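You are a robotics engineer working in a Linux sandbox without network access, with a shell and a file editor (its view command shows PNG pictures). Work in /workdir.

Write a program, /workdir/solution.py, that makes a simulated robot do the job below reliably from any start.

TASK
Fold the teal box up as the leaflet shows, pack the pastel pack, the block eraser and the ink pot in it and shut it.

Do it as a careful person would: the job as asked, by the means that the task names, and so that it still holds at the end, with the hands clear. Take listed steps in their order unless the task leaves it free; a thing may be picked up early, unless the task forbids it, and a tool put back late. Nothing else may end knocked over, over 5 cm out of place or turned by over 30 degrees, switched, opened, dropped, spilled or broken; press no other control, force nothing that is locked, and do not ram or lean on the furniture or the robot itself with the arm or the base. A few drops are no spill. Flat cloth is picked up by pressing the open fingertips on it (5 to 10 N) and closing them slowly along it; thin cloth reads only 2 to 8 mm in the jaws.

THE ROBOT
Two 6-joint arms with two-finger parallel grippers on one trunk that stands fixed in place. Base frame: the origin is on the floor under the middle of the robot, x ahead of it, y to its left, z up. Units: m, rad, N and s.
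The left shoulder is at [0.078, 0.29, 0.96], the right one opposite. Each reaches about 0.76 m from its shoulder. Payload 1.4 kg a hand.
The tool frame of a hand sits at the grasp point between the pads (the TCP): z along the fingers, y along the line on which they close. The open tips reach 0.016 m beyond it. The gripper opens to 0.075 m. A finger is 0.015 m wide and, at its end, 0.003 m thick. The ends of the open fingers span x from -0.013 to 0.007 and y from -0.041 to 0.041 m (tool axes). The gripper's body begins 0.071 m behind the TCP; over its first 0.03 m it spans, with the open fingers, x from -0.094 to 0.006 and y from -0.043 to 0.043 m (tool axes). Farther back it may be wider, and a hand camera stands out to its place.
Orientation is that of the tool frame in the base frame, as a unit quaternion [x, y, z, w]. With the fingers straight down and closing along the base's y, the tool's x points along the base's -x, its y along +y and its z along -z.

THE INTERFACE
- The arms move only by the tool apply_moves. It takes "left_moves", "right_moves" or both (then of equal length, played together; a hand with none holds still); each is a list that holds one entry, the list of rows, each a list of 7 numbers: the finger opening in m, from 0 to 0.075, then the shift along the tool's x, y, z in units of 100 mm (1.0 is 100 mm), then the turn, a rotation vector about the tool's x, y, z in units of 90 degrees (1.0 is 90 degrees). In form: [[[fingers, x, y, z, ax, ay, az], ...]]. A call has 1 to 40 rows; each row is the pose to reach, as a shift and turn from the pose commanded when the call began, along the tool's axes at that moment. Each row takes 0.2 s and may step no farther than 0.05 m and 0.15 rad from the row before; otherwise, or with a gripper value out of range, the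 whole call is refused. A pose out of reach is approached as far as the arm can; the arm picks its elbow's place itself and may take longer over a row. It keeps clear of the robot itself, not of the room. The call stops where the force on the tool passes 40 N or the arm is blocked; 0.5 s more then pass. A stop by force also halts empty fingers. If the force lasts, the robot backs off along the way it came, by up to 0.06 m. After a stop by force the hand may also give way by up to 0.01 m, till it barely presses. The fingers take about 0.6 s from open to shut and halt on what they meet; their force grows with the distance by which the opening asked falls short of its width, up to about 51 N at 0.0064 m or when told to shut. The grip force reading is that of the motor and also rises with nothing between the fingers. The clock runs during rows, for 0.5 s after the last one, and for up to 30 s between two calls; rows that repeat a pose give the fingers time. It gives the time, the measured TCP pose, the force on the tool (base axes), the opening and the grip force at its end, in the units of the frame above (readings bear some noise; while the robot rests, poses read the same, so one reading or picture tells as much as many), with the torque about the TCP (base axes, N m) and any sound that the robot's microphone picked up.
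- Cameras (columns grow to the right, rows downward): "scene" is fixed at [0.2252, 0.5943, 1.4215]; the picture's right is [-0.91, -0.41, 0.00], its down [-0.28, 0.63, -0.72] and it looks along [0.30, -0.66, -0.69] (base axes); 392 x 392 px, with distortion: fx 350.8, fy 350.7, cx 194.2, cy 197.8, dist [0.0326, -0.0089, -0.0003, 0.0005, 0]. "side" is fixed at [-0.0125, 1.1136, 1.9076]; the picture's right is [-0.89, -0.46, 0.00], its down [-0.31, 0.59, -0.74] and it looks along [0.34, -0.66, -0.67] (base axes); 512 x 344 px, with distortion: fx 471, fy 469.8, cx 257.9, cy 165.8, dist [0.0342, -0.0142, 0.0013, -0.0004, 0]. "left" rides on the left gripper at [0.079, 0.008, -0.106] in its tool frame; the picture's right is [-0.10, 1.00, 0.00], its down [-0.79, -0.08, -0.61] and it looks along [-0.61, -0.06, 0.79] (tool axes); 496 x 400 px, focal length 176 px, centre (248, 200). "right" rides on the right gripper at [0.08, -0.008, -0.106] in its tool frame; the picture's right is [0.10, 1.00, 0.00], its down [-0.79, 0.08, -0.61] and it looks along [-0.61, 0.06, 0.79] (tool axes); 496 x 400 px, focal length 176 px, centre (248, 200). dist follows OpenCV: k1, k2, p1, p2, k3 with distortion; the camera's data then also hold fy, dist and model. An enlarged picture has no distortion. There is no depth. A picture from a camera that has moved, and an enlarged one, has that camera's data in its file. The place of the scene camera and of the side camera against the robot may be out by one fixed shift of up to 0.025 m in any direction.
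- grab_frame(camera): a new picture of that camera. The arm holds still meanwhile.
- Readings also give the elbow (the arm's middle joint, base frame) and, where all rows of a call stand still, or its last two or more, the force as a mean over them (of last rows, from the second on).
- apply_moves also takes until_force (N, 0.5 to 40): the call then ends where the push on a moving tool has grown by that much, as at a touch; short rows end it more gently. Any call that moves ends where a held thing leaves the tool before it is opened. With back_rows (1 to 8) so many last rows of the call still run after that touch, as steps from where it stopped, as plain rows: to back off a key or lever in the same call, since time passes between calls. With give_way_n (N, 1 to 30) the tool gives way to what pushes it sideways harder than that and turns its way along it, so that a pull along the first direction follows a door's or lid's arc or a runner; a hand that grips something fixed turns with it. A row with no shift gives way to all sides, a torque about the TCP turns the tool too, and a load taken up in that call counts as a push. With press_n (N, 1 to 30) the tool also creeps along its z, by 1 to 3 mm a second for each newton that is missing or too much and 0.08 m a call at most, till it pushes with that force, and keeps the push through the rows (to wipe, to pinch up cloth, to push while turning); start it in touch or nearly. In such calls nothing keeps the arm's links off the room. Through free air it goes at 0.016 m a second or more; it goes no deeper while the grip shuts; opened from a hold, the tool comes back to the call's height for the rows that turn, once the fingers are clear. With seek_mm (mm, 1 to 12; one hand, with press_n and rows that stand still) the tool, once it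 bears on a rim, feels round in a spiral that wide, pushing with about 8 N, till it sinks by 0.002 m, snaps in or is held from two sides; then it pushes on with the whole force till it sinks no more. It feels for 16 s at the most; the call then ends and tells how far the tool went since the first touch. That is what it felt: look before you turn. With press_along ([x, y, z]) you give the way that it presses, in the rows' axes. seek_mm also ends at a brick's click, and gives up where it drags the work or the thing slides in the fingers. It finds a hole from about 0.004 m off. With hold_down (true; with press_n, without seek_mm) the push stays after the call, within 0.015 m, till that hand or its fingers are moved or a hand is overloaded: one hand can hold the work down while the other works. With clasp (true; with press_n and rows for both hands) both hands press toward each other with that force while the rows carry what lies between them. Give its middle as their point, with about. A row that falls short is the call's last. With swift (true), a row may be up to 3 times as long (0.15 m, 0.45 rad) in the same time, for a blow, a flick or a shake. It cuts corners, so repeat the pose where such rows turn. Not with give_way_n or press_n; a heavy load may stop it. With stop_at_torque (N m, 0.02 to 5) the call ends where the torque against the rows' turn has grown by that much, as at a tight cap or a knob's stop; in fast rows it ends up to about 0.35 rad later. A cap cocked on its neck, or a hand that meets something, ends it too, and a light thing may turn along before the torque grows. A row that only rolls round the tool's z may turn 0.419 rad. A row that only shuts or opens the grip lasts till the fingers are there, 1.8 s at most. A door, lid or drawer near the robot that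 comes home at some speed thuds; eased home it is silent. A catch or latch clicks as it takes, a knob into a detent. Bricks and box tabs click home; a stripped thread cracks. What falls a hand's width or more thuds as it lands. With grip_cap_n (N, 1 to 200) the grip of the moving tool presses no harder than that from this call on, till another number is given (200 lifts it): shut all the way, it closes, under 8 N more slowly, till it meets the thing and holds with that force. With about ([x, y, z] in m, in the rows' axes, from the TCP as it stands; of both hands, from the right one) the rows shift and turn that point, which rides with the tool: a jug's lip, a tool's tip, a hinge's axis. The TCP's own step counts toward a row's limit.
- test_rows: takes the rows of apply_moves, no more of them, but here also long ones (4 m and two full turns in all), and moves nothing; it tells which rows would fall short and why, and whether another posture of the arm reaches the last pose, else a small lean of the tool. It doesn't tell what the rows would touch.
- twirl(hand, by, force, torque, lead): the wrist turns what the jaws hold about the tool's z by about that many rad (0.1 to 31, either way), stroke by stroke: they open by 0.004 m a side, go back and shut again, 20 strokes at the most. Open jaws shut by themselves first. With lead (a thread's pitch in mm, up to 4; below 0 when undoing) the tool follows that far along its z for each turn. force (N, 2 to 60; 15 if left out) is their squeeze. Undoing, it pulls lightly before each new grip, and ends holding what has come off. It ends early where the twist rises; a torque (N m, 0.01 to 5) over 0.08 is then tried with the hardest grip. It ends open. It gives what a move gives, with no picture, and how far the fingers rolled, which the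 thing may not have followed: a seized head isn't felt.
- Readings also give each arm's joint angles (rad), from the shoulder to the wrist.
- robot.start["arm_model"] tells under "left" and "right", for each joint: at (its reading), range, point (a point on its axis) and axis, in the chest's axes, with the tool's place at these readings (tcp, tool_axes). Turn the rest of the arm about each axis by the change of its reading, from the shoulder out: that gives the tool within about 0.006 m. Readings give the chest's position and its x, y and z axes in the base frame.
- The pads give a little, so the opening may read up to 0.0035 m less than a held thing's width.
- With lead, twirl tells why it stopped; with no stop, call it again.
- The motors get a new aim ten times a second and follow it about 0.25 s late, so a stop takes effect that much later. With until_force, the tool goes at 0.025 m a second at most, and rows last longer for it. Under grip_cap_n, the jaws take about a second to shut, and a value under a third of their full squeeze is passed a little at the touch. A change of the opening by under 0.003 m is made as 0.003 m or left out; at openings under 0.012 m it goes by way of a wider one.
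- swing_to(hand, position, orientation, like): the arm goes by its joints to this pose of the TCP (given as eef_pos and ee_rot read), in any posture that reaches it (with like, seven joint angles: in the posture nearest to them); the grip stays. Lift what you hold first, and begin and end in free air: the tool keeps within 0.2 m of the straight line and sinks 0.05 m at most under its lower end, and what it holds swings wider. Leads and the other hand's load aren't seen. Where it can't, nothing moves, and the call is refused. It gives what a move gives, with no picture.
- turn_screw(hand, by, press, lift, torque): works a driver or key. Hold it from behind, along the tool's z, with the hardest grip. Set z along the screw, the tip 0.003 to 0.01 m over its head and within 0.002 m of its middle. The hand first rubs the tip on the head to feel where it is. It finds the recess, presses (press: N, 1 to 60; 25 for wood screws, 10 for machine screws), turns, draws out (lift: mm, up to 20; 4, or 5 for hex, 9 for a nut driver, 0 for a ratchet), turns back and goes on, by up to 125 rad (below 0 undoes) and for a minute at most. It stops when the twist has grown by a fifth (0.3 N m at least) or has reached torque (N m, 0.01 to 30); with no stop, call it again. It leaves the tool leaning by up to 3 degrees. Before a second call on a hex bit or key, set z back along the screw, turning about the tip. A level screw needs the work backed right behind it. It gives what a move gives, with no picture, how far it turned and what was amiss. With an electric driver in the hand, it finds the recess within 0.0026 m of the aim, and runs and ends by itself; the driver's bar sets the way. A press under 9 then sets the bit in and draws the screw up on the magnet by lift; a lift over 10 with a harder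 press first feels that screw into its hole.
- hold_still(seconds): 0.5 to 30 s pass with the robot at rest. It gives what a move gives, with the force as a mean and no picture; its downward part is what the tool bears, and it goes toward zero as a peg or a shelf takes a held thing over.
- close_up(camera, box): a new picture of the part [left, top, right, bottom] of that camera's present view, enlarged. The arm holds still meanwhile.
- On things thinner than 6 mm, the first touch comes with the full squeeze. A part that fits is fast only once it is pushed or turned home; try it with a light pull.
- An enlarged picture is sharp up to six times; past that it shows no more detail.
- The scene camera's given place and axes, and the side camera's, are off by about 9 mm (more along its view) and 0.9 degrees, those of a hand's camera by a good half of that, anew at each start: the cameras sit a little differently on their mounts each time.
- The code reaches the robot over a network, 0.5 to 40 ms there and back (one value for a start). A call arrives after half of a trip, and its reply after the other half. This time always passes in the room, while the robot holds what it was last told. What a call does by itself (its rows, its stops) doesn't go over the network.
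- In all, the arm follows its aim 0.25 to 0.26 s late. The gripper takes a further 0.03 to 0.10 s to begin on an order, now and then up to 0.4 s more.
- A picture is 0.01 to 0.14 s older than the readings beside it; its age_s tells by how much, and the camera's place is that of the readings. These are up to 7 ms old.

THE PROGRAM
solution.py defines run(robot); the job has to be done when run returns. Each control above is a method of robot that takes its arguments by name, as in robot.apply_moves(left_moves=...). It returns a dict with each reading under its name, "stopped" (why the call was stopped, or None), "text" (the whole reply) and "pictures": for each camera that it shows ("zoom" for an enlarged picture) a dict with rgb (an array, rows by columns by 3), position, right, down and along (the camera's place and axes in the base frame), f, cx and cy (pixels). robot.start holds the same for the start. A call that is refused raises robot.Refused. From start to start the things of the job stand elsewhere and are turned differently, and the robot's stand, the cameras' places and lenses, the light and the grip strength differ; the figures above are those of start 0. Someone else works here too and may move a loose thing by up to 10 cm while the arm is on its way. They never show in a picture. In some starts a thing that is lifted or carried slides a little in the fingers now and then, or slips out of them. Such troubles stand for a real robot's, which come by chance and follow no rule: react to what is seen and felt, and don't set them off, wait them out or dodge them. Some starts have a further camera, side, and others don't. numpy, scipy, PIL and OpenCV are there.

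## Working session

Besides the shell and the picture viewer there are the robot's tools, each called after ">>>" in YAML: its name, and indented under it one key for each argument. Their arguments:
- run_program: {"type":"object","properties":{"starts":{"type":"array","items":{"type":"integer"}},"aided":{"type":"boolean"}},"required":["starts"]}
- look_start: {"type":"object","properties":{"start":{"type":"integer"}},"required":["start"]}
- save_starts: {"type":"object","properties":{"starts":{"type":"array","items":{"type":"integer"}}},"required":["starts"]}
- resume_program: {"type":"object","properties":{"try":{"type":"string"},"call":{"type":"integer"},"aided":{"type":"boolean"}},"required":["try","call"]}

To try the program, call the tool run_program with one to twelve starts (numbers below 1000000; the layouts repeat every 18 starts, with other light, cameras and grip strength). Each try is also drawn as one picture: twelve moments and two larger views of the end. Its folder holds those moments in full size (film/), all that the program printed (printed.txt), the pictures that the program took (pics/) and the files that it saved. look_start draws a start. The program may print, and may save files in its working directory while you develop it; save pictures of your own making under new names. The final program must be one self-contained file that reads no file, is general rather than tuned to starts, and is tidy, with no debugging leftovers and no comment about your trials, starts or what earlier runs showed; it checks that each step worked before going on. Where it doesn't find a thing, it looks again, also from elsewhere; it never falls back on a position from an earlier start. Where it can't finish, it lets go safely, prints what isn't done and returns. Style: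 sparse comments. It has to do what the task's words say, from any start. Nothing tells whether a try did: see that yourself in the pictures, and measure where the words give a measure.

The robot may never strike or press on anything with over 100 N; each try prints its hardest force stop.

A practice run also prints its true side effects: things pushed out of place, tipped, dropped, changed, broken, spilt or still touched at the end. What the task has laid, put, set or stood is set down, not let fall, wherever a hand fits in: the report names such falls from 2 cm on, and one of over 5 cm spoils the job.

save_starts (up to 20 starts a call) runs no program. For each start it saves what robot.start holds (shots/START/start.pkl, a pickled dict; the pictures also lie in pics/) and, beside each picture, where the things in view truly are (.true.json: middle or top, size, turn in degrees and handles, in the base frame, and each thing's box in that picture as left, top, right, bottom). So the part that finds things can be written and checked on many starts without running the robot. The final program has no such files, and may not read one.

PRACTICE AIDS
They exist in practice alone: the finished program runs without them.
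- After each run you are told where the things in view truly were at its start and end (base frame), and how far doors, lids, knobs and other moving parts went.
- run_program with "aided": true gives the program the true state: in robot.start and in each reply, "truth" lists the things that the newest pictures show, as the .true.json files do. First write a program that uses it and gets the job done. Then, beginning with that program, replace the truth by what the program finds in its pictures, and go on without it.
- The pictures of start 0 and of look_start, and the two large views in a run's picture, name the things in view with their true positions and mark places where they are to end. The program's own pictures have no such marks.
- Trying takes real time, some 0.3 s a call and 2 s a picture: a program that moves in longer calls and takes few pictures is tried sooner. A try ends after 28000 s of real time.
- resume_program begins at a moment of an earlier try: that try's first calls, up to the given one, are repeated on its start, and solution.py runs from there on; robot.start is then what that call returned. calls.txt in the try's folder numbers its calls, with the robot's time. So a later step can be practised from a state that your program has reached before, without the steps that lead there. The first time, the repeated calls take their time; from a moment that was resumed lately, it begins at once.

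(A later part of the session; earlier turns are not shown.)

>>> run_program:
  starts: [53,54,55,56,57,58,59,60,61,62,63,64]
  aided: true

```text
start 53: the program ran to its end; ended at 952 s after 462 calls; force stops 0; side effects: none; picture: runs/067_start53/film.png
truly, at the start (base frame, m): teal box middle [0.391, 0.117, 0.741], turned -77.0 degrees; pastel pack middle [0.288, -0.115, 0.748], turned 97.0 degrees; teal box inside top [0.393, 0.118, 0.743], turned -77.0 degrees; block eraser middle [0.521, -0.116, 0.748], turned -92.0 degrees; ink pot middle [0.432, -0.088, 0.755], turned -40.0 degrees; teal box front wall middle [0.307, 0.097, 0.741], turned to -0.0 degrees (shut 90.0, open 0.0); teal box left front ear middle [0.277, 0.216, 0.741], turned to -0.0 degrees (shut 90.0, open 0.0); teal box wall top middle [0.283, 0.092, 0.741], turned to -0.0 degrees (shut 90.0, open 0.0); teal box inner wall middle [0.26, 0.086, 0.741], turned to 0.0 degrees (shut 90.0, open 0.0); teal box left side middle [0.362, 0.237, 0.741], turned to 0.0 degrees (shut 90.0, open 0.0); teal box back wall middle [0.474, 0.137, 0.741], turned to -0.0 degrees (shut 90.0, open 0.0); teal box left back ear middle [0.445, 0.257, 0.741], turned to 0.0 degrees (shut 90.0, open 0.0); teal box right front ear middle [0.334, -0.023, 0.741], turned to -0.0 degrees (shut 90.0, open 0.0); teal box right side middle [0.42, -0.003, 0.741], turned to 0.0 degrees (shut 90.0, open 0.0); teal box right back ear middle [0.502, 0.017, 0.741], turned to 0.0 degrees (shut 90.0, open 0.0); teal box lid middle [0.553, 0.156, 0.741], turned to -0.0 degrees (shut 90.0, open 0.0)
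truly, at the end (base frame, m): teal box middle [0.364, 0.09, 0.741], turned -92.0 degrees; pastel pack middle [0.356, 0.039, 0.751], turned 88.0 degrees; teal box inside top [0.366, 0.09, 0.743], turned -92.0 degrees; block eraser middle [0.368, 0.094, 0.751], turned -76.0 degrees; ink pot middle [0.362, 0.14, 0.758], turned -2.0 degrees; folded red t-shirt middle [0.395, 0.42, 0.771], turned -89.0 degrees; folded red t-shirt middle [0.405, 0.425, 0.75], turned -91.0 degrees; teal box left lid wing middle [0.372, 0.187, 0.77], turned to 90.6 degrees (shut 90.0, open 0.0); teal box left side middle [0.368, 0.192, 0.763], turned to 89.5 degrees (shut 90.0, open 0.0); teal box left front ear middle [0.306, 0.167, 0.763], turned to 89.5 degrees (shut 90.0, open 0.0); teal box left back ear middle [0.428, 0.165, 0.763], turned to 89.3 degrees (shut 90.0, open 0.0); teal box wall top middle [0.303, 0.092, 0.785], turned to 87.7 degrees (shut 90.0, open 0.0); teal box lid flap middle [0.312, 0.092, 0.77], turned to 87.5 degrees (shut 90.0, open 0.0); teal box lid middle [0.372, 0.09, 0.786], turned to 91.7 degrees (shut 90.0, open 0.0); teal box front wall middle [0.3, 0.092, 0.763], turned to 89.3 degrees (shut 90.0, open 0.0); teal box inner wall middle [0.307, 0.092, 0.764], turned to 91.4 degrees (shut 90.0, open 0.0)
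truly, parts that move: teal box front wall turns from 90 (shut) to 0 (open) degrees: -0 at the start, -0 to 91.5 on the way, 89.3 at the end; teal box left front ear turns from 90 (shut) to 0 (open) degrees: -0 at the start, -0 to 145.8 on the way, 89.5 at the end; teal box wall top turns from 90 (shut) to 0 (open) degrees: -0 at the start, -0 to 95.1 on the way, 87.7 at the end; teal box inner wall turns from 90 (shut) to 0 (open) degrees: 0 at the start, 0 to 110.6 on the way, 91.4 at the end; teal box left side turns from 90 (shut) to 0 (open) degrees: 0 at the start, 0 to 132.5 on the way, 89.5 at the end; teal box back wall turns from 90 (shut) to 0 (open) degrees: -0 at the start, -0.7 to 90.6 on the way, 86.9 at the end; teal box left back ear turns from 90 (shut) to 0 (open) degrees: 0 at the start, 0 to 147.9 on the way, 89.3 at the end; teal box right front ear turns from 90 (shut) to 0 (open) degrees: -0 at the start, -2.8 to 146.7 on the way, 89.5 at the end
The box is folded, packed and shut.

start 54: the program ran to its end; ended at 971 s after 476 calls; force stops 0; side effects: none; picture: runs/067_start54/film.png
truly, at the start (base frame, m): teal box middle [0.411, 0.104, 0.741], turned -85.0 degrees; pastel pack middle [0.433, -0.11, 0.748], turned -36.0 degrees; teal box inside top [0.413, 0.104, 0.743], turned -85.0 degrees; block eraser middle [0.319, -0.12, 0.748], turned 38.0 degrees; ink pot middle [0.638, -0.056, 0.755], turned 167.0 degrees; teal box left side middle [0.4, 0.227, 0.741], turned to 0.0 degrees (shut 90.0, open 0.0); teal box left front ear middle [0.313, 0.219, 0.741], turned to -0.0 degrees (shut 90.0, open 0.0); teal box front wall middle [0.325, 0.097, 0.741], turned to -0.0 degrees (shut 90.0, open 0.0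); teal box left back ear middle [0.485, 0.234, 0.741], turned to 0.0 degrees (shut 90.0, open 0.0); teal box wall top middle [0.301, 0.094, 0.741], turned to -0.0 degrees (shut 90.0, open 0.0); teal box inner wall middle [0.276, 0.092, 0.741], turned to 0.0 degrees (shut 90.0, open 0.0); teal box back wall middle [0.496, 0.112, 0.741], turned to -0.0 degrees (shut 90.0, open 0.0); teal box left lid wing middle [0.57, 0.231, 0.741], turned to 0.0 degrees (shut 90.0, open 0.0); folded red t-shirt middle [0.445, 0.42, 0.771], turned -89.0 degrees; teal box right front ear middle [0.334, -0.026, 0.741], turned to -0.0 degrees (shut 90.0, open 0.0); teal box lid middle [0.577, 0.119, 0.741], turned to -0.0 degrees (shut 90.0, open 0.0)
truly, at the end (base frame, m): teal box middle [0.351, 0.098, 0.741], turned -89.0 degrees; pastel pack middle [0.348, 0.05, 0.751], turned -89.0 degrees; teal box inside top [0.353, 0.098, 0.743], turned -89.0 degrees; block eraser middle [0.358, 0.112, 0.751], turned -120.0 degrees; ink pot middle [0.364, 0.159, 0.758], turned -89.0 degrees; folded red t-shirt middle [0.445, 0.42, 0.771], turned -89.0 degrees; folded red t-shirt middle [0.455, 0.425, 0.75], turned -91.0 degrees; teal box left lid wing middle [0.353, 0.194, 0.77], turned to 91.3 degrees (shut 90.0, open 0.0); teal box left side middle [0.349, 0.199, 0.763], turned to 90.0 degrees (shut 90.0, open 0.0); teal box left front ear middle [0.289, 0.171, 0.763], turned to 89.5 degrees (shut 90.0, open 0.0); teal box left back ear middle [0.411, 0.176, 0.763], turned to 89.3 degrees (shut 90.0, open 0.0); teal box wall top middle [0.29, 0.097, 0.785], turned to 85.8 degrees (shut 90.0, open 0.0); teal box lid flap middle [0.298, 0.097, 0.77], turned to 87.5 degrees (shut 90.0, open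 0.0); teal box lid middle [0.358, 0.098, 0.786], turned to 91.7 degrees (shut 90.0, open 0.0); teal box front wall middle [0.287, 0.097, 0.763], turned to 89.3 degrees (shut 90.0, open 0.0); teal box inner wall middle [0.294, 0.097, 0.764], turned to 93.2 degrees (shut 90.0, open 0.0)
truly, parts that move: teal box left side turns from 90 (shut) to 0 (open) degrees: 0 at the start, 0 to 136 on the way, 90 at the end; teal box left front ear turns from 90 (shut) to 0 (open) degrees: -0 at the start, -3.4 to 145.2 on the way, 89.5 at the end; teal box front wall turns from 90 (shut) to 0 (open) degrees: -0 at the start, -0 to 91.4 on the way, 89.3 at the end; teal box left back ear turns from 90 (shut) to 0 (open) degrees: 0 at the start, -3.4 to 148.2 on the way, 89.3 at the end; teal box wall top turns from 90 (shut) to 0 (open) degrees: -0 at the start, -0 to 96 on the way, 85.8 at the end; teal box inner wall turns from 90 (shut) to 0 (open) degrees: 0 at the start, 0 to 109.9 on the way, 93.2 at the end; teal box back wall turns from 90 (shut) to 0 (open) degrees: -0 at the start, -0.9 to 90.6 on the way, 86.9 at the end; teal box left lid wing turns from 90 (shut) to 0 (open) degrees: 0 at the start, 0 to 154.9 on the way, 91.3 at the end
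The box is folded, packed and shut.

start 55: the program ran to its end; ended at 1089 s after 535 calls; force stops 0; side effects: none; picture: runs/067_start55/film.png
truly, at the start (base frame, m): teal box middle [0.458, 0.07, 0.741], turned -98.0 degrees; pastel pack middle [0.592, -0.158, 0.748], turned 8.0 degrees; teal box inside top [0.459, 0.07, 0.743], turned -98.0 degrees; block eraser middle [0.444, -0.137, 0.748], turned -69.0 degrees; ink pot middle [0.689, -0.136, 0.755], turned -34.0 degrees; teal box inner wall middle [0.324, 0.088, 0.741], turned to 0.0 degrees (shut 90.0, open 0.0); teal box right front ear middle [0.354, -0.04, 0.741], turned to -0.0 degrees (shut 90.0, open 0.0); teal box wall top middle [0.348, 0.085, 0.741], turned to -0.0 degrees (shut 90.0, open 0.0); teal box front wall middle [0.373, 0.081, 0.741], turned to -0.0 degrees (shut 90.0, open 0.0); teal box right side middle [0.441, -0.052, 0.741], turned to 0.0 degrees (shut 90.0, open 0.0); teal box left front ear middle [0.387, 0.204, 0.741], turned to -0.0 degrees (shut 90.0, open 0.0); teal box right back ear middle [0.526, -0.063, 0.741], turned to 0.0 degrees (shut 90.0, open 0.0); teal box left side middle [0.474, 0.192, 0.741], turned to 0.0 degrees (shut 90.0, open 0.0); teal box back wall middle [0.543, 0.059, 0.741], turned to -0.0 degrees (shut 90.0, open 0.0); teal box right lid wing middle [0.61, -0.064, 0.741], turned to 0.0 degrees (shut 90.0, open 0.0); teal box left back ear middle [0.558, 0.181, 0.741], turned to 0.0 degrees (shut 90.0, open 0.0)
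truly, at the end (base frame, m): teal box middle [0.362, 0.101, 0.741], turned -87.0 degrees; pastel pack middle [0.357, 0.053, 0.751], turned -87.0 degrees; teal box inside top [0.364, 0.101, 0.743], turned -87.0 degrees; block eraser middle [0.35, 0.109, 0.751], turned -103.0 degrees; ink pot middle [0.358, 0.155, 0.758], turned 3.0 degrees; folded red t-shirt middle [0.495, 0.371, 0.771], turned -89.0 degrees; teal box left lid wing middle [0.361, 0.198, 0.769], turned to 89.6 degrees (shut 90.0, open 0.0); teal box left side middle [0.357, 0.203, 0.763], turned to 89.1 degrees (shut 90.0, open 0.0); teal box left front ear middle [0.297, 0.172, 0.763], turned to 89.5 degrees (shut 90.0, open 0.0); folded red t-shirt middle [0.505, 0.375, 0.75], turned -91.0 degrees; teal box left back ear middle [0.419, 0.182, 0.763], turned to 89.3 degrees (shut 90.0, open 0.0); teal box wall top middle [0.301, 0.098, 0.785], turned to 88.0 degrees (shut 90.0, open 0.0); teal box lid middle [0.37, 0.101, 0.785], turned to 92.2 degrees (shut 90.0, open 0.0); teal box lid flap middle [0.31, 0.098, 0.769], turned to 87.1 degrees (shut 90.0, open 0.0); teal box inner wall middle [0.305, 0.098, 0.764], turned to 91.1 degrees (shut 90.0, open 0.0); teal box front wall middle [0.298, 0.097, 0.763], turned to 89.3 degrees (shut 90.0, open 0.0)
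truly, parts that move: teal box inner wall turns from 90 (shut) to 0 (open) degrees: 0 at the start, 0 to 110.5 on the way, 91.1 at the end; teal box right front ear turns from 90 (shut) to 0 (open) degrees: -0 at the start, -2.7 to 147 on the way, 89.5 at the end; teal box wall top turns from 90 (shut) to 0 (open) degrees: -0 at the start, -0 to 94.2 on the way, 88 at the end; teal box front wall turns from 90 (shut) to 0 (open) degrees: -0 at the start, -0 to 91.5 on the way, 89.3 at the end; teal box right side turns from 90 (shut) to 0 (open) degrees: 0 at the start, 0 to 135.7 on the way, 89 at the end; teal box left front ear turns from 90 (shut) to 0 (open) degrees: -0 at the start, -2.2 to 146.5 on the way, 89.5 at the end; teal box right back ear turns from 90 (shut) to 0 (open) degrees: 0 at the start, -2.7 to 147.2 on the way, 89.3 at the end; teal box left side turns from 90 (shut) to 0 (open) degrees: 0 at the start, 0 to 135.5 on the way, 89.1 at the end
The box is folded, packed and shut.

start 56: the program ran to its end; ended at 1023 s after 493 calls; force stops 0; side effects: none; picture: runs/067_start56/film.png
truly, at the start (base frame, m): teal box middle [0.408, 0.099, 0.741], turned -61.0 degrees; pastel pack middle [0.295, -0.12, 0.748], turned -59.0 degrees; teal box inside top [0.41, 0.1, 0.743], turned -61.0 degrees; block eraser middle [0.523, -0.106, 0.748], turned -145.0 degrees; ink pot middle [0.588, -0.108, 0.755], turned -59.0 degrees; teal box left front ear middle [0.272, 0.163, 0.741], turned to -0.0 degrees (shut 90.0, open 0.0); teal box right front ear middle [0.392, -0.051, 0.741], turned to -0.0 degrees (shut 90.0, open 0.0); teal box front wall middle [0.334, 0.057, 0.741], turned to -0.0 degrees (shut 90.0,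 open 0.0); teal box wall top middle [0.312, 0.045, 0.741], turned to -0.0 degrees (shut 90.0, open 0.0); teal box left side middle [0.348, 0.206, 0.741], turned to 0.0 degrees (shut 90.0, open 0.0); teal box inner wall middle [0.291, 0.033, 0.741], turned to 0.0 degrees (shut 90.0, open 0.0); teal box left back ear middle [0.422, 0.248, 0.741], turned to 0.0 degrees (shut 90.0, open 0.0); teal box back wall middle [0.483, 0.141, 0.741], turned to -0.0 degrees (shut 90.0, open 0.0); teal box right side middle [0.469, -0.008, 0.741], turned to 0.0 degrees (shut 90.0, open 0.0); teal box left lid wing middle [0.5, 0.28, 0.741], turned to 0.0 degrees (shut 90.0, open 0.0); teal box right back ear middle [0.543, 0.034, 0.741], turned to 0.0 degrees (shut 90.0, open 0.0)
truly, at the end (base frame, m): teal box middle [0.367, 0.096, 0.741], turned -91.0 degrees; pastel pack middle [0.371, 0.045, 0.751], turned -91.0 degrees; teal box inside top [0.369, 0.095, 0.743], turned -91.0 degrees; block eraser middle [0.372, 0.103, 0.751], turned -106.0 degrees; ink pot middle [0.364, 0.151, 0.758], turned -16.0 degrees; folded red t-shirt middle [0.445, 0.42, 0.771], turned -89.0 degrees; folded red t-shirt middle [0.455, 0.424, 0.75], turned -91.0 degrees; teal box left side middle [0.369, 0.197, 0.763], turned to 89.2 degrees (shut 90.0, open 0.0); teal box left lid wing middle [0.373, 0.193, 0.769], turned to 89.5 degrees (shut 90.0, open 0.0); teal box left front ear middle [0.308, 0.171, 0.763], turned to 89.5 degrees (shut 90.0, open 0.0); teal box left back ear middle [0.429, 0.172, 0.763], turned to 89.3 degrees (shut 90.0, open 0.0); teal box wall top middle [0.306, 0.097, 0.785], turned to 87.6 degrees (shut 90.0, open 0.0); teal box lid flap middle [0.314, 0.096, 0.768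], turned to 86.6 degrees (shut 90.0, open 0.0); teal box lid middle [0.374, 0.095, 0.785], turned to 92.8 degrees (shut 90.0, open 0.0); teal box front wall middle [0.303, 0.097, 0.763], turned to 89.3 degrees (shut 90.0, open 0.0); teal box inner wall middle [0.31, 0.097, 0.764], turned to 91.4 degrees (shut 90.0, open 0.0)
truly, parts that move: teal box left front ear turns from 90 (shut) to 0 (open) degrees: -0 at the start, -0 to 144.7 on the way, 89.5 at the end; teal box right front ear turns from 90 (shut) to 0 (open) degrees: -0 at the start, -2.1 to 146.9 on the way, 89.5 at the end; teal box front wall turns from 90 (shut) to 0 (open) degrees: -0 at the start, -0 to 91.5 on the way, 89.3 at the end; teal box wall top turns from 90 (shut) to 0 (open) degrees: -0 at the start, -0 to 96.5 on the way, 87.6 at the end; teal box left side turns from 90 (shut) to 0 (open) degrees: 0 at the start, 0 to 132.4 on the way, 89.2 at the end; teal box inner wall turns from 90 (shut) to 0 (open) degrees: 0 at the start, 0 to 110.3 on the way, 91.4 at the end; teal box left back ear turns from 90 (shut) to 0 (open) degrees: 0 at the start, 0 to 147.1 on the way, 89.3 at the end; teal box back wall turns from 90 (shut) to 0 (open) degrees: -0 at the start, -0.7 to 90.6 on the way, 87 at the end
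Setback while trying to fold up the right side: a move was cut short.
The box is folded, packed and shut.

start 57: the program ran to its end; ended at 947 s after 466 calls; force stops 0; side effects: none; picture: runs/067_start57/film.png
truly, at the start (base frame, m): teal box middle [0.388, 0.128, 0.741], turned -123.0 degrees; pastel pack middle [0.601, -0.08, 0.75], turned 126.0 degrees; teal box inside top [0.39, 0.127, 0.743], turned -123.0 degrees; block eraser middle [0.405, -0.102, 0.748], turned 88.0 degrees; ink pot middle [0.501, -0.127, 0.755], turned 72.0 degrees; teal box front wall middle [0.317, 0.175, 0.741], turned to 0.0 degrees (shut 90.0, open 0.0); teal box wall top middle [0.296, 0.189, 0.741], turned to 0.0 degrees (shut 90.0, open 0.0); teal box inner wall middle [0.275, 0.202, 0.741], turned to 0.0 degrees (shut 90.0, open 0.0); teal box right front ear middle [0.248, 0.073, 0.741], turned to 0.0 degrees (shut 90.0, open 0.0); teal box right side middle [0.321, 0.025, 0.741], turned to 0.0 degrees (shut 90.0, open 0.0); teal box right lid wing middle [0.468, -0.059, 0.741], turned to 0.0 degrees (shut 90.0, open 0.0); teal box back wall middle [0.46, 0.081, 0.742], turned to 0.0 degrees (shut 90.0, open 0.0); teal box right back ear middle [0.392, -0.021, 0.741], turned to 0.0 degrees (shut 90.0, open 0.0); teal box left front ear middle [0.382, 0.279, 0.741], turned to -0.0 degrees (shut 90.0, open 0.0); teal box left side middle [0.456, 0.231, 0.741], turned to -0.0 degrees (shut 90.0, open 0.0); teal box left back ear middle [0.527, 0.184, 0.742], turned to 0.0 degrees (shut 90.0, open 0.0)
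truly, at the end (base frame, m): teal box middle [0.364, 0.086, 0.741], turned -91.0 degrees; pastel pack middle [0.369, 0.038, 0.751], turned 90.0 degrees; teal box inside top [0.366, 0.086, 0.743], turned -91.0 degrees; block eraser middle [0.351, 0.1, 0.751], turned 59.0 degrees; ink pot middle [0.375, 0.133, 0.758], turned 60.0 degrees; folded red t-shirt middle [0.445, 0.42, 0.771], turned -89.0 degrees; folded red t-shirt middle [0.455, 0.424, 0.75], turned -91.0 degrees; teal box left lid wing middle [0.369, 0.182, 0.77], turned to 90.8 degrees (shut 90.0, open 0.0); teal box left side middle [0.365, 0.187, 0.763], turned to 89.0 degrees (shut 90.0, open 0.0); teal box left front ear middle [0.304, 0.161, 0.763], turned to 89.5 degrees (shut 90.0, open 0.0); teal box left back ear middle [0.426, 0.162, 0.763], turned to 89.3 degrees (shut 90.0, open 0.0); teal box wall top middle [0.303, 0.086, 0.785], turned to 85.8 degrees (shut 90.0, open 0.0); teal box lid flap middle [0.311, 0.086, 0.771], turned to 87.8 degrees (shut 90.0, open 0.0); teal box lid middle [0.371, 0.085, 0.786], turned to 91.4 degrees (shut 90.0, open 0.0); teal box front wall middle [0.3, 0.086, 0.763], turned to 89.3 degrees (shut 90.0, open 0.0); teal box inner wall middle [0.307, 0.086, 0.764], turned to 93.2 degrees (shut 90.0, open 0.0)
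truly, parts that move: teal box front wall turns from 90 (shut) to 0 (open) degrees: 0 at the start, 0 to 91.5 on the way, 89.3 at the end; teal box wall top turns from 90 (shut) to 0 (open) degrees: 0 at the start, 0 to 90.6 on the way, 85.8 at the end; teal box inner wall turns from 90 (shut) to 0 (open) degrees: 0 at the start, 0 to 111 on the way, 93.2 at the end; teal box right front ear turns from 90 (shut) to 0 (open) degrees: 0 at the start, -2.7 to 144.1 on the way, 89.5 at the end; teal box right side turns from 90 (shut) to 0 (open) degrees: 0 at the start, 0 to 135.7 on the way, 89 at the end; teal box right lid wing turns from 90 (shut) to 0 (open) degrees: 0 at the start, 0 to 172 on the way, 103.2 at the end; teal box back wall turns from 90 (shut) to 0 (open) degrees: 0 at the start, -0.6 to 90.6 on the way, 87 at the end; teal box right back ear turns from 90 (shut) to 0 (open) degrees: 0 at the start, -2.7 to 144.8 on the way, 89.3 at the end
The box is folded, packed and shut.

start 58: the program ran to its end; ended at 1494 s after 643 calls; force stops 0; side effects: pastels on the floor; ink pot on the floor; picture: runs/067_start58/film.png
truly, at the start (base frame, m): teal box middle [0.5, 0.12, 0.741], turned -74.0 degrees; pastel pack middle [0.429, -0.11, 0.748], turned -114.0 degrees; teal box inside top [0.501, 0.12, 0.743], turned -74.0 degrees; block eraser middle [0.705, -0.044, 0.748], turned -92.0 degrees; ink pot middle [0.622, -0.057, 0.755], turned -64.0 degrees; teal box left front ear middle [0.382, 0.214, 0.741], turned to -0.0 degrees (shut 90.0, open 0.0); teal box wall top middle [0.393, 0.09, 0.741], turned to -0.0 degrees (shut 90.0, open 0.0); teal box inner wall middle [0.37, 0.083, 0.741], turned to 0.0 degrees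 (shut 90.0, open 0.0); teal box front wall middle [0.417, 0.096, 0.741], turned to -0.0 degrees (shut 90.0, open 0.0); teal box left side middle [0.466, 0.238, 0.741], turned to 0.0 degrees (shut 90.0, open 0.0); teal box right front ear middle [0.448, -0.023, 0.741], turned to -0.0 degrees (shut 90.0, open 0.0); teal box left back ear middle [0.548, 0.261, 0.741], turned to 0.0 degrees (shut 90.0, open 0.0); teal box back wall middle [0.582, 0.143, 0.741], turned to -0.0 degrees (shut 90.0, open 0.0); teal box right side middle [0.533, 0.001, 0.741], turned to 0.0 degrees (shut 90.0, open 0.0); teal box right back ear middle [0.615, 0.024, 0.741], turned to 0.0 degrees (shut 90.0, open 0.0); teal box left lid wing middle [0.632, 0.274, 0.741], turned to 0.0 degrees (shut 90.0, open 0.0)
truly, at the end (base frame, m): teal box middle [0.423, 0.197, 0.062], turned -149.0 degrees; pastel pack middle [0.36, 0.172, 0.008], turned -148.0 degrees; teal box inside top [0.422, 0.199, 0.062], turned -149.0 degrees; block eraser middle [0.362, 0.109, 0.748], turned -92.0 degrees; ink pot middle [0.279, 0.07, 0.017], turned -76.0 degrees; folded red t-shirt middle [0.545, 0.42, 0.771], turned -89.0 degrees; folded red t-shirt middle [0.555, 0.424, 0.75], turned -91.0 degrees
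truly, parts that move: teal box left front ear turns from 90 (shut) to 0 (open) degrees: -0 at the start, -1.7 to 144.6 on the way, 89.5 at the end; teal box wall top turns from 90 (shut) to 0 (open) degrees: -0 at the start, -0 to 96.9 on the way, 87.9 at the end; teal box inner wall turns from 90 (shut) to 0 (open) degrees: 0 at the start, 0 to 110.1 on the way, 91.2 at the end; teal box front wall turns from 90 (shut) to 0 (open) degrees: -0 at the start, -0.1 to 91.5 on the way, 89.3 at the end; teal box left side turns from 90 (shut) to 0 (open) degrees: 0 at the start, 0 to 135.1 on the way, 89.4 at the end; teal box right front ear turns from 90 (shut) to 0 (open) degrees: -0 at the start, -1.7 to 146.6 on the way, 89.5 at the end; teal box left back ear turns from 90 (shut) to 0 (open) degrees: 0 at the start, -1.7 to 148 on the way, 87.2 at the end; teal box back wall turns from 90 (shut) to 0 (open) degrees: -0 at the start, -0.9 to 71.4 on the way, 30.9 at the end
Setback while trying to fold up the right side: a move was cut short.
Setback while trying to raise the back wall: the box is not seen where it should be.
Setback while trying to shut the lid: the box is not seen where it should be.
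Setback while trying to shut the lid: the box was not found.
Setback while trying to shut the lid: the box was not found.
Setback while trying to shut the lid: the box was not found.
Setback while trying to shut the lid: the box was not found.
Setback while trying to shut the lid: the box was not found.
Setback while trying to shut the lid: the box was not found.
Setback while trying to shut the lid: the box was not found.
Setback while trying to shut the lid: the box was not found.
Setback while trying to shut the lid: the box was not found.
Setback while trying to shut the lid: the box was not found.
Stopped: could not shut the lid. Not done: shut the lid.

start 59: the program ran to its end; ended at 1201 s after 553 calls; force stops 0; side effects: none; picture: runs/067_start59/film.png
truly, at the start (base frame, m): teal box middle [0.379, 0.108, 0.741], turned -84.0 degrees; pastel pack middle [0.395, -0.077, 0.748], turned 130.0 degrees; teal box inside top [0.38, 0.108, 0.743], turned -84.0 degrees; block eraser middle [0.549, -0.085, 0.748], turned 147.0 degrees; ink pot middle [0.652, -0.001, 0.755], turned 108.0 degrees; teal box right front ear middle [0.305, -0.024, 0.741], turned to -0.0 degrees (shut 90.0, open 0.0); teal box left front ear middle [0.278, 0.22, 0.741], turned to -0.0 degrees (shut 90.0, open 0.0); teal box front wall middle [0.294, 0.098, 0.741], turned to -0.0 degrees (shut 90.0, open 0.0); teal box right side middle [0.392, -0.015, 0.741], turned to 0.0 degrees (shut 90.0, open 0.0); teal box wall top middle [0.269, 0.095, 0.741], turned to -0.0 degrees (shut 90.0, open 0.0); teal box inner wall middle [0.245, 0.093, 0.741], turned to -0.0 degrees (shut 90.0, open 0.0); teal box left side middle [0.365, 0.23, 0.741], turned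 to 0.0 degrees (shut 90.0, open 0.0); teal box right back ear middle [0.477, -0.005, 0.741], turned to 0.0 degrees (shut 90.0, open 0.0); teal box left back ear middle [0.45, 0.239, 0.741], turned to 0.0 degrees (shut 90.0, open 0.0); teal box back wall middle [0.464, 0.117, 0.741], turned to -0.0 degrees (shut 90.0, open 0.0); teal box right lid wing middle [0.559, 0.014, 0.741], turned to 0.0 degrees (shut 90.0, open 0.0)
truly, at the end (base frame, m): teal box middle [0.349, 0.108, 0.741], turned -89.0 degrees; pastel pack middle [0.345, 0.054, 0.751], turned 91.0 degrees; teal box inside top [0.351, 0.108, 0.743], turned -89.0 degrees; block eraser middle [0.348, 0.104, 0.751], turned 121.0 degrees; ink pot middle [0.337, 0.16, 0.758], turned -180.0 degrees; teal box left lid wing middle [0.351, 0.205, 0.769], turned to 90.3 degrees (shut 90.0, open 0.0); teal box left side middle [0.347, 0.21, 0.763], turned to 89.7 degrees (shut 90.0, open 0.0); teal box left front ear middle [0.286, 0.181, 0.763], turned to 89.5 degrees (shut 90.0, open 0.0); folded red t-shirt middle [0.495, 0.471, 0.771], turned -89.0 degrees; teal box left back ear middle [0.408, 0.187, 0.763], turned to 89.3 degrees (shut 90.0, open 0.0); folded red t-shirt middle [0.505, 0.475, 0.75], turned -91.0 degrees; teal box wall top middle [0.288, 0.107, 0.785], turned to 88.1 degrees (shut 90.0, open 0.0); teal box lid middle [0.356, 0.109, 0.785], turned to 92.4 degrees (shut 90.0, open 0.0); teal box lid flap middle [0.296, 0.107, 0.769], turned to 87.0 degrees (shut 90.0, open 0.0); teal box front wall middle [0.285, 0.107, 0.763], turned to 89.3 degrees (shut 90.0, open 0.0); teal box inner wall middle [0.292, 0.107, 0.764], turned to 90.9 degrees (shut 90.0, open 0.0)
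truly, parts that move: teal box right front ear turns from 90 (shut) to 0 (open) degrees: -0 at the start, -2.5 to 147.8 on the way, 89.5 at the end; teal box left front ear turns from 90 (shut) to 0 (open) degrees: -0 at the start, -1.2 to 145.5 on the way, 89.5 at the end; teal box front wall turns from 90 (shut) to 0 (open) degrees: -0 at the start, -0 to 91.5 on the way, 89.3 at the end; teal box right side turns from 90 (shut) to 0 (open) degrees: 0 at the start, 0 to 135.6 on the way, 89.2 at the end; teal box wall top turns from 90 (shut) to 0 (open) degrees: -0 at the start, -0 to 97.6 on the way, 88.1 at the end; teal box inner wall turns from 90 (shut) to 0 (open) degrees: -0 at the start, -0 to 110.4 on the way, 90.9 at the end; teal box left side turns from 90 (shut) to 0 (open) degrees: 0 at the start, 0 to 134.8 on the way, 89.7 at the end; teal box right back ear turns from 90 (shut) to 0 (open) degrees: 0 at the start, -2.5 to 144.5 on the way, 89.3 at the end
The box is folded, packed and shut.

start 60: the program ran to its end; ended at 957 s after 469 calls; force stops 0; side effects: none; picture: runs/067_start60/film.png
truly, at the start (base frame, m): teal box middle [0.417, 0.035, 0.741], turned -59.0 degrees; pastel pack middle [0.273, -0.193, 0.748], turned 177.0 degrees; teal box inside top [0.419, 0.035, 0.743], turned -59.0 degrees; block eraser middle [0.384, -0.196, 0.748], turned 89.0 degrees; ink pot middle [0.57, -0.221, 0.755], turned 40.0 degrees; teal box left front ear middle [0.279, 0.095, 0.741], turned to -0.0 degrees (shut 90.0, open 0.0); teal box left side middle [0.354, 0.14, 0.741], turned to 0.0 degrees (shut 90.0, open 0.0); teal box front wall middle [0.343, -0.009, 0.741], turned to -0.0 degrees (shut 90.0, open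 0.0); teal box wall top middle [0.322, -0.022, 0.741], turned to -0.0 degrees (shut 90.0, open 0.0); teal box inner wall middle [0.301, -0.035, 0.741], turned to 0.0 degrees (shut 90.0, open 0.0); teal box left back ear middle [0.427, 0.184, 0.741], turned to 0.0 degrees (shut 90.0, open 0.0); teal box back wall middle [0.491, 0.079, 0.741], turned to -0.0 degrees (shut 90.0, open 0.0); teal box right front ear middle [0.405, -0.116, 0.741], turned to -0.0 degrees (shut 90.0, open 0.0); folded red t-shirt middle [0.395, 0.32, 0.771], turned -89.0 degrees; teal box right side middle [0.48, -0.071, 0.741], turned to 0.0 degrees (shut 90.0, open 0.0); teal box left lid wing middle [0.504, 0.218, 0.741], turned to 0.0 degrees (shut 90.0, open 0.0)
truly, at the end (base frame, m): teal box middle [0.371, 0.086, 0.741], turned -91.0 degrees; pastel pack middle [0.371, 0.038, 0.751], turned 90.0 degrees; teal box inside top [0.373, 0.086, 0.743], turned -91.0 degrees; block eraser middle [0.359, 0.102, 0.751], turned 74.0 degrees; ink pot middle [0.373, 0.137, 0.758], turned 89.0 degrees; folded red t-shirt middle [0.398, 0.332, 0.771], turned -105.0 degrees; folded red t-shirt middle [0.404, 0.325, 0.75], turned -93.0 degrees; teal box left lid wing middle [0.376, 0.183, 0.771], turned to 90.5 degrees (shut 90.0, open 0.0); teal box left side middle [0.372, 0.188, 0.763], turned to 89.3 degrees (shut 90.0, open 0.0); teal box left front ear middle [0.311, 0.161, 0.763], turned to 89.5 degrees (shut 90.0, open 0.0); painting t-shirt middle [0.467, 0.574, 0.766], its own corners (two of the hem, then the upper outer ends) [[0.485, 0.566, 0.741], [0.451, 0.625, 0.741], [0.429, 0.661, 0.745], [0.533, 0.501, 0.741]], the middle of its top edge [0.467, 0.689, 0.741], 24% lying open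; teal box left back ear middle [0.433, 0.163, 0.763], turned to 89.3 degrees (shut 90.0, open 0.0); teal box wall top middle [0.31, 0.087, 0.785], turned to 84.1 degrees (shut 90.0, open 0.0); teal box lid flap middle [0.318, 0.086, 0.772], turned to 88.1 degrees (shut 90.0, open 0.0); teal box lid middle [0.378, 0.086, 0.787], turned to 90.9 degrees (shut 90.0, open 0.0); teal box front wall middle [0.307, 0.087, 0.763], turned to 89.3 degrees (shut 90.0, open 0.0)
truly, parts that move: teal box left front ear turns from 90 (shut) to 0 (open) degrees: -0 at the start, -2.3 to 144.3 on the way, 89.5 at the end; teal box left side turns from 90 (shut) to 0 (open) degrees: 0 at the start, 0 to 135.5 on the way, 89.3 at the end; teal box front wall turns from 90 (shut) to 0 (open) degrees: -0 at the start, -0 to 91.5 on the way, 89.3 at the end; teal box wall top turns from 90 (shut) to 0 (open) degrees: -0 at the start, -0 to 93.1 on the way, 84.1 at the end; teal box inner wall turns from 90 (shut) to 0 (open) degrees: 0 at the start, 0 to 110.9 on the way, 94.9 at the end; teal box left back ear turns from 90 (shut) to 0 (open) degrees: 0 at the start, -2.3 to 146.7 on the way, 89.3 at the end; teal box back wall turns from 90 (shut) to 0 (open) degrees: -0 at the start, -0.7 to 90.6 on the way, 86.9 at the end; teal box right front ear turns from 90 (shut) to 0 (open) degrees: -0 at the start, -1.8 to 144.5 on the way, 89.5 at the end
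The box is folded, packed and shut.

start 61: the program ran to its end; ended at 973 s after 460 calls; force stops 0; side effects: none; picture: runs/067_start61/film.png
truly, at the start (base frame, m): teal box middle [0.362, 0.113, 0.741], turned -115.0 degrees; pastel pack middle [0.26, -0.142, 0.748], turned 105.0 degrees; teal box inside top [0.364, 0.112, 0.743], turned -115.0 degrees; block eraser middle [0.543, -0.132, 0.748], turned 146.0 degrees; ink pot middle [0.404, -0.105, 0.755], turned 149.0 degrees; teal box front wall middle [0.285, 0.149, 0.741], turned to -0.0 degrees (shut 90.0, open 0.0); teal box wall top middle [0.262, 0.159, 0.741], turned to -0.0 degrees (shut 90.0, open 0.0); teal box inner wall middle [0.24, 0.17, 0.741], turned to 0.0 degrees (shut 90.0, open 0.0); teal box right front ear middle [0.231, 0.038, 0.741], turned to -0.0 degrees (shut 90.0, open 0.0); teal box right side middle [0.31, 0.001, 0.741], turned to 0.0 degrees (shut 90.0, open 0.0); teal box back wall middle [0.44, 0.077, 0.741], turned to -0.0 degrees (shut 90.0, open 0.0); teal box left front ear middle [0.334, 0.261, 0.741], turned to -0.0 degrees (shut 90.0, open 0.0); teal box left side middle [0.414, 0.224, 0.741], turned to 0.0 degrees (shut 90.0, open 0.0); teal box right back ear middle [0.388, -0.035, 0.741], turned to 0.0 degrees (shut 90.0, open 0.0); teal box left back ear middle [0.491, 0.188, 0.741], turned to 0.0 degrees (shut 90.0, open 0.0); teal box lid middle [0.513, 0.043, 0.741], turned to -0.0 degrees (shut 90.0, open 0.0)
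truly, at the end (base frame, m): teal box middle [0.359, 0.104, 0.741], turned -89.0 degrees; pastel pack middle [0.354, 0.054, 0.751], turned 91.0 degrees; teal box inside top [0.361, 0.104, 0.743], turned -89.0 degrees; block eraser middle [0.359, 0.107, 0.751], turned 106.0 degrees; ink pot middle [0.354, 0.159, 0.758], turned -179.0 degrees; folded red t-shirt middle [0.395, 0.42, 0.771], turned -89.0 degrees; folded red t-shirt middle [0.405, 0.424, 0.75], turned -91.0 degrees; teal box left lid wing middle [0.362, 0.2, 0.771], turned to 90.6 degrees (shut 90.0, open 0.0); teal box left side middle [0.358, 0.206, 0.763], turned to 88.9 degrees (shut 90.0, open 0.0); teal box left front ear middle [0.297, 0.178, 0.763], turned to 89.5 degrees (shut 90.0, open 0.0); teal box left back ear middle [0.419, 0.182, 0.763], turned to 89.3 degrees (shut 90.0, open 0.0); teal box wall top middle [0.298, 0.103, 0.785], turned to 86.9 degrees (shut 90.0, open 0.0); teal box lid flap middle [0.306, 0.103, 0.773], turned to 88.3 degrees (shut 90.0, open 0.0); teal box lid middle [0.366, 0.104, 0.787], turned to 90.6 degrees (shut 90.0, open 0.0); teal box front wall middle [0.295, 0.103, 0.763], turned to 89.3 degrees (shut 90.0, open 0.0); teal box inner wall middle [0.302, 0.103, 0.764], turned to 92.1 degrees (shut 90.0, open 0.0)
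truly, parts that move: teal box front wall turns from 90 (shut) to 0 (open) degrees: -0 at the start, -0 to 91.5 on the way, 89.3 at the end; teal box wall top turns from 90 (shut) to 0 (open) degrees: -0 at the start, -0 to 97.3 on the way, 86.9 at the end; teal box inner wall turns from 90 (shut) to 0 (open) degrees: 0 at the start, 0 to 110.2 on the way, 92.1 at the end; teal box right front ear turns from 90 (shut) to 0 (open) degrees: -0 at the start, -2.9 to 143.8 on the way, 89.5 at the end; teal box right side turns from 90 (shut) to 0 (open) degrees: 0 at the start, 0 to 135.8 on the way, 89.3 at the end; teal box back wall turns from 90 (shut) to 0 (open) degrees: -0 at the start, -0.8 to 90.6 on the way, 86.8 at the end; teal box left front ear turns from 90 (shut) to 0 (open) degrees: -0 at the start, -0 to 143.9 on the way, 89.5 at the end; teal box left side turns from 90 (shut) to 0 (open) degrees: 0 at the start, 0 to 132.9 on the way, 88.9 at the end
The box is folded, packed and shut.

start 62: the program ran to its end; ended at 1053 s after 530 calls; force stops 0; side effects: none; picture: runs/067_start62/film.png
truly, at the start (base frame, m): teal box middle [0.493, 0.11, 0.742], turned 109.0 degrees; pastel pack middle [0.267, -0.105, 0.748], turned -75.0 degrees; teal box inside top [0.491, 0.11, 0.743], turned 109.0 degrees; block eraser middle [0.416, -0.108, 0.748], turned -75.0 degrees; ink pot middle [0.491, -0.092, 0.755], turned -27.0 degrees; teal box right lid wing middle [0.296, 0.161, 0.742], turned to 0.0 degrees (shut 90.0, open 0.0); teal box right back ear middle [0.372, 0.198, 0.742], turned to 0.0 degrees (shut 90.0, open 0.0); teal box lid middle [0.336, 0.056, 0.742], turned to 0.1 degrees (shut 90.0, open 0.0); teal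 box lid flap middle [0.264, 0.031, 0.742], turned to -0.0 degrees (shut 90.0, open 0.0); teal box back wall middle [0.412, 0.082, 0.742], turned to -0.0 degrees (shut 90.0, open 0.0); teal box right side middle [0.452, 0.227, 0.742], turned to -0.0 degrees (shut 90.0, open 0.0); teal box left lid wing middle [0.37, -0.052, 0.742], turned to 0.0 degrees (shut 90.0, open 0.0); teal box left back ear middle [0.453, -0.034, 0.742], turned to 0.0 degrees (shut 90.0, open 0.0); folded red t-shirt middle [0.395, 0.42, 0.771], turned -89.0 degrees; teal box right front ear middle [0.535, 0.255, 0.742], turned to -0.0 degrees (shut 90.0, open 0.0); folded red t-shirt middle [0.405, 0.424, 0.75], turned -91.0 degrees
truly, at the end (base frame, m): teal box middle [0.357, 0.095, 0.741], turned -89.0 degrees; pastel pack middle [0.364, 0.051, 0.751], turned 1.0 degrees; teal box inside top [0.358, 0.095, 0.743], turned -89.0 degrees; block eraser middle [0.347, 0.124, 0.751], turned -89.0 degrees; ink pot middle [0.394, 0.121, 0.758], turned -90.0 degrees; folded red t-shirt middle [0.395, 0.42, 0.771], turned -89.0 degrees; folded red t-shirt middle [0.405, 0.424, 0.75], turned -91.0 degrees; teal box left lid wing middle [0.358, 0.192, 0.77], turned to 90.7 degrees (shut 90.0, open 0.0); teal box left side middle [0.354, 0.196, 0.763], turned to 89.5 degrees (shut 90.0, open 0.0); teal box left front ear middle [0.294, 0.168, 0.763], turned to 89.5 degrees (shut 90.0, open 0.0); teal box left back ear middle [0.416, 0.173, 0.763], turned to 89.3 degrees (shut 90.0, open 0.0); teal box wall top middle [0.295, 0.093, 0.785], turned to 88.1 degrees (shut 90.0, open 0.0); teal box lid middle [0.364, 0.095, 0.786], turned to 91.8 degrees (shut 90.0, open 0.0); teal box lid flap middle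 [0.304, 0.093, 0.77], turned to 87.4 degrees (shut 90.0, open 0.0); teal box front wall middle [0.292, 0.093, 0.763], turned to 89.3 degrees (shut 90.0, open 0.0); teal box inner wall middle [0.299, 0.093, 0.764], turned to 90.9 degrees (shut 90.0, open 0.0)
truly, parts that move: teal box right lid wing turns from 90 (shut) to 0 (open) degrees: 0 at the start, 0 to 160.4 on the way, 95.7 at the end; teal box right back ear turns from 90 (shut) to 0 (open) degrees: 0 at the start, -1.8 to 148.4 on the way, 89.3 at the end; teal box lid turns from 90 (shut) to 0 (open) degrees: 0.1 at the start, -1.1 to 91.8 on the way, 91.8 at the end; teal box lid flap turns from 90 (shut) to 0 (open) degrees: -0 at the start, -0 to 118.2 on the way, 87.4 at the end; teal box back wall turns from 90 (shut) to 0 (open) degrees: -0 at the start, -0.7 to 90.6 on the way, 87 at the end; teal box right side turns from 90 (shut) to 0 (open) degrees: -0 at the start, -0 to 135.2 on the way, 89 at the end; teal box left lid wing turns from 90 (shut) to 0 (open) degrees: 0 at the start, 0 to 156.9 on the way, 90.7 at the end; teal box left back ear turns from 90 (shut) to 0 (open) degrees: 0 at the start, -2 to 147.6 on the way, 89.3 at the end
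The box is folded, packed and shut.

start 63: the program ran to its end; ended at 1532 s after 629 calls; force stops 0; side effects: none; picture: runs/067_start63/film.png
truly, at the start (base frame, m): teal box middle [0.346, -0.006, 0.741], turned -104.0 degrees; pastel pack middle [0.305, -0.228, 0.748], turned -155.0 degrees; teal box inside top [0.348, -0.007, 0.743], turned -104.0 degrees; block eraser middle [0.383, -0.197, 0.748], turned -40.0 degrees; ink pot middle [0.463, -0.232, 0.755], turned -175.0 degrees; teal box front wall middle [0.263, 0.014, 0.741], turned to -0.0 degrees (shut 90.0, open 0.0); teal box wall top middle [0.239, 0.02, 0.741], turned to -0.0 degrees (shut 90.0, open 0.0); teal box inner wall middle [0.215, 0.026, 0.741], turned to -0.0 degrees (shut 90.0, open 0.0); teal box right side middle [0.317, -0.126, 0.741], turned to 0.0 degrees (shut 90.0, open 0.0); teal box left front ear middle [0.29, 0.134, 0.741], turned to -0.0 degrees (shut 90.0, open 0.0); teal box right back ear middle [0.399, -0.146, 0.741], turned to 0.0 degrees (shut 90.0, open 0.0); teal box right front ear middle [0.231, -0.105, 0.741], turned to -0.0 degrees (shut 90.0, open 0.0); teal box left side middle [0.376, 0.113, 0.741], turned to 0.0 degrees (shut 90.0, open 0.0); teal box back wall middle [0.429, -0.027, 0.741], turned to -0.0 degrees (shut 90.0, open 0.0); teal box right lid wing middle [0.483, -0.156, 0.741], turned to 0.0 degrees (shut 90.0, open 0.0); teal box left back ear middle [0.458, 0.093, 0.741], turned to 0.0 degrees (shut 90.0, open 0.0)
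truly, at the end (base frame, m): teal box middle [0.476, 0.056, 0.741], turned -87.0 degrees; pastel pack middle [0.465, 0.01, 0.751], turned 81.0 degrees; teal box inside top [0.478, 0.056, 0.743], turned -87.0 degrees; block eraser middle [0.464, 0.068, 0.751], turned -103.0 degrees; ink pot middle [0.479, 0.108, 0.758], turned -103.0 degrees; folded red t-shirt middle [0.445, 0.32, 0.771], turned -89.0 degrees; folded red t-shirt middle [0.455, 0.324, 0.75], turned -91.0 degrees; painting t-shirt middle [0.517, 0.574, 0.766], its own corners (two of the hem, then the upper outer ends) [[0.535, 0.566, 0.741], [0.501, 0.625, 0.741], [0.479, 0.661, 0.745], [0.583, 0.501, 0.741]], the middle of its top edge [0.517, 0.689, 0.741], 24% lying open; teal box left front ear middle [0.412, 0.128, 0.764], turned to 89.5 degrees (shut 90.0, open 0.0); teal box left side middle [0.472, 0.158, 0.763], turned to 88.8 degrees (shut 90.0, open 0.0); teal box left lid wing middle [0.527, 0.155, 0.817], turned to 91.6 degrees (shut 90.0, open 0.0); teal box lid flap middle [0.504, 0.057, 0.872], turned to 70.5 degrees (shut 90.0, open 0.0); teal box left back ear middle [0.528, 0.137, 0.763], turned to 103.7 degrees (shut 90.0, open 0.0); teal box wall top middle [0.415, 0.053, 0.785], turned to 84.2 degrees (shut 90.0, open 0.0); teal box front wall middle [0.412, 0.053, 0.763], turned to 89.3 degrees (shut 90.0, open 0.0); teal box inner wall middle [0.419, 0.053, 0.764], turned to 94.8 degrees (shut 90.0, open 0.0)
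truly, parts that move: teal box front wall turns from 90 (shut) to 0 (open) degrees: -0 at the start, -0 to 91.5 on the way, 89.3 at the end; teal box wall top turns from 90 (shut) to 0 (open) degrees: -0 at the start, -0 to 97.3 on the way, 84.2 at the end; teal box inner wall turns from 90 (shut) to 0 (open) degrees: -0 at the start, -0 to 110.9 on the way, 94.8 at the end; teal box right side turns from 90 (shut) to 0 (open) degrees: 0 at the start, 0 to 135.7 on the way, 88.7 at the end; teal box left front ear turns from 90 (shut) to 0 (open) degrees: -0 at the start, -0.1 to 145 on the way, 89.5 at the end; teal box right back ear turns from 90 (shut) to 0 (open) degrees: 0 at the start, -2.7 to 147.6 on the way, 91.5 at the end; teal box right front ear turns from 90 (shut) to 0 (open) degrees: -0 at the start, -2.7 to 146.2 on the way, 89.5 at the end; teal box left side turns from 90 (shut) to 0 (open) degrees: 0 at the start, 0 to 134.1 on the way, 88.8 at the end
Setback while trying to shut the lid: the box is not seen where it should be.
Setback while trying to shut the lid: the box was not found.
Setback while trying to shut the lid: the box was not found.
Setback while trying to shut the lid: the box was not found.
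Setback while trying to shut the lid: the box was not found.
Setback while trying to shut the lid: the box was not found.
Setback while trying to shut the lid: the box was not found.
Setback while trying to shut the lid: the box was not found.
Setback while trying to shut the lid: the box was not found.
Setback while trying to shut the lid: the box was not found.
Stopped: could not shut the lid. Not done: shut the lid.

start 64: the program ran to its end; ended at 1067 s after 539 calls; force stops 0; side effects: none; picture: runs/067_start64/film.png
truly, at the start (base frame, m): teal box middle [0.465, 0.128, 0.741], turned -80.0 degrees; pastel pack middle [0.355, -0.076, 0.748], turned 88.0 degrees; teal box inside top [0.467, 0.128, 0.743], turned -80.0 degrees; block eraser middle [0.487, -0.122, 0.748], turned 38.0 degrees; ink pot middle [0.608, -0.138, 0.755], turned -144.0 degrees; teal box inner wall middle [0.332, 0.105, 0.741], turned to 0.0 degrees (shut 90.0, open 0.0); teal box wall top middle [0.356, 0.109, 0.741], turned to -0.0 degrees (shut 90.0, open 0.0); teal box front wall middle [0.381, 0.113, 0.741], turned to -0.0 degrees (shut 90.0, open 0.0); teal box left front ear middle [0.358, 0.234, 0.741], turned to -0.0 degrees (shut 90.0, open 0.0); teal box right front ear middle [0.4, -0.008, 0.741], turned to -0.0 degrees (shut 90.0, open 0.0); teal box left side middle [0.444, 0.249, 0.741], turned to 0.0 degrees (shut 90.0, open 0.0); teal box right side middle [0.487, 0.007, 0.741], turned to 0.0 degrees (shut 90.0, open 0.0); teal box back wall middle [0.55, 0.143, 0.741], turned to -0.0 degrees (shut 90.0, open 0.0); teal box left back ear middle [0.528, 0.264, 0.741], turned to 0.0 degrees (shut 90.0, open 0.0); teal box right back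 ear middle [0.57, 0.022, 0.741], turned to 0.0 degrees (shut 90.0, open 0.0); teal box lid middle [0.629, 0.157, 0.741], turned to -0.0 degrees (shut 90.0, open 0.0)
truly, at the end (base frame, m): teal box middle [0.35, 0.111, 0.741], turned -88.0 degrees; pastel pack middle [0.347, 0.063, 0.751], turned 92.0 degrees; teal box inside top [0.351, 0.111, 0.743], turned -88.0 degrees; block eraser middle [0.338, 0.122, 0.751], turned -103.0 degrees; ink pot middle [0.343, 0.166, 0.758], turned -103.0 degrees; teal box left lid wing middle [0.35, 0.208, 0.77], turned to 90.0 degrees (shut 90.0, open 0.0); teal box left side middle [0.346, 0.213, 0.763], turned to 89.1 degrees (shut 90.0, open 0.0); teal box left front ear middle [0.286, 0.184, 0.763], turned to 89.5 degrees (shut 90.0, open 0.0); folded red t-shirt middle [0.495, 0.421, 0.771], turned -89.0 degrees; folded red t-shirt middle [0.505, 0.425, 0.75], turned -91.0 degrees; teal box left back ear middle [0.408, 0.191, 0.763], turned to 89.3 degrees (shut 90.0, open 0.0); teal box wall top middle [0.289, 0.109, 0.785], turned to 83.4 degrees (shut 90.0, open 0.0); teal box lid flap middle [0.297, 0.109, 0.77], turned to 87.5 degrees (shut 90.0, open 0.0); teal box lid middle [0.357, 0.112, 0.786], turned to 91.8 degrees (shut 90.0, open 0.0); teal box inner wall middle [0.293, 0.109, 0.764], turned to 95.6 degrees (shut 90.0, open 0.0); teal box front wall middle [0.285, 0.109, 0.763], turned to 89.3 degrees (shut 90.0, open 0.0)
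truly, parts that move: teal box inner wall turns from 90 (shut) to 0 (open) degrees: 0 at the start, 0 to 111.1 on the way, 95.6 at the end; teal box wall top turns from 90 (shut) to 0 (open) degrees: -0 at the start, -0 to 89.8 on the way, 83.4 at the end; teal box front wall turns from 90 (shut) to 0 (open) degrees: -0 at the start, -0 to 91.5 on the way, 89.3 at the end; teal box left front ear turns from 90 (shut) to 0 (open) degrees: -0 at the start, -2.9 to 146.1 on the way, 89.5 at the end; teal box right front ear turns from 90 (shut) to 0 (open) degrees: -0 at the start, -0.5 to 144.5 on the way, 89.5 at the end; teal box left side turns from 90 (shut) to 0 (open) degrees: 0 at the start, 0 to 135.8 on the way, 89.1 at the end; teal box right side turns from 90 (shut) to 0 (open) degrees: 0 at the start, 0 to 133.5 on the way, 89 at the end; teal box back wall turns from 90 (shut) to 0 (open) degrees: -0 at the start, -0.6 to 90.6 on the way, 87 at the end
Setback while trying to fold up the right side: a move was cut short.
The box is folded, packed and shut.
```

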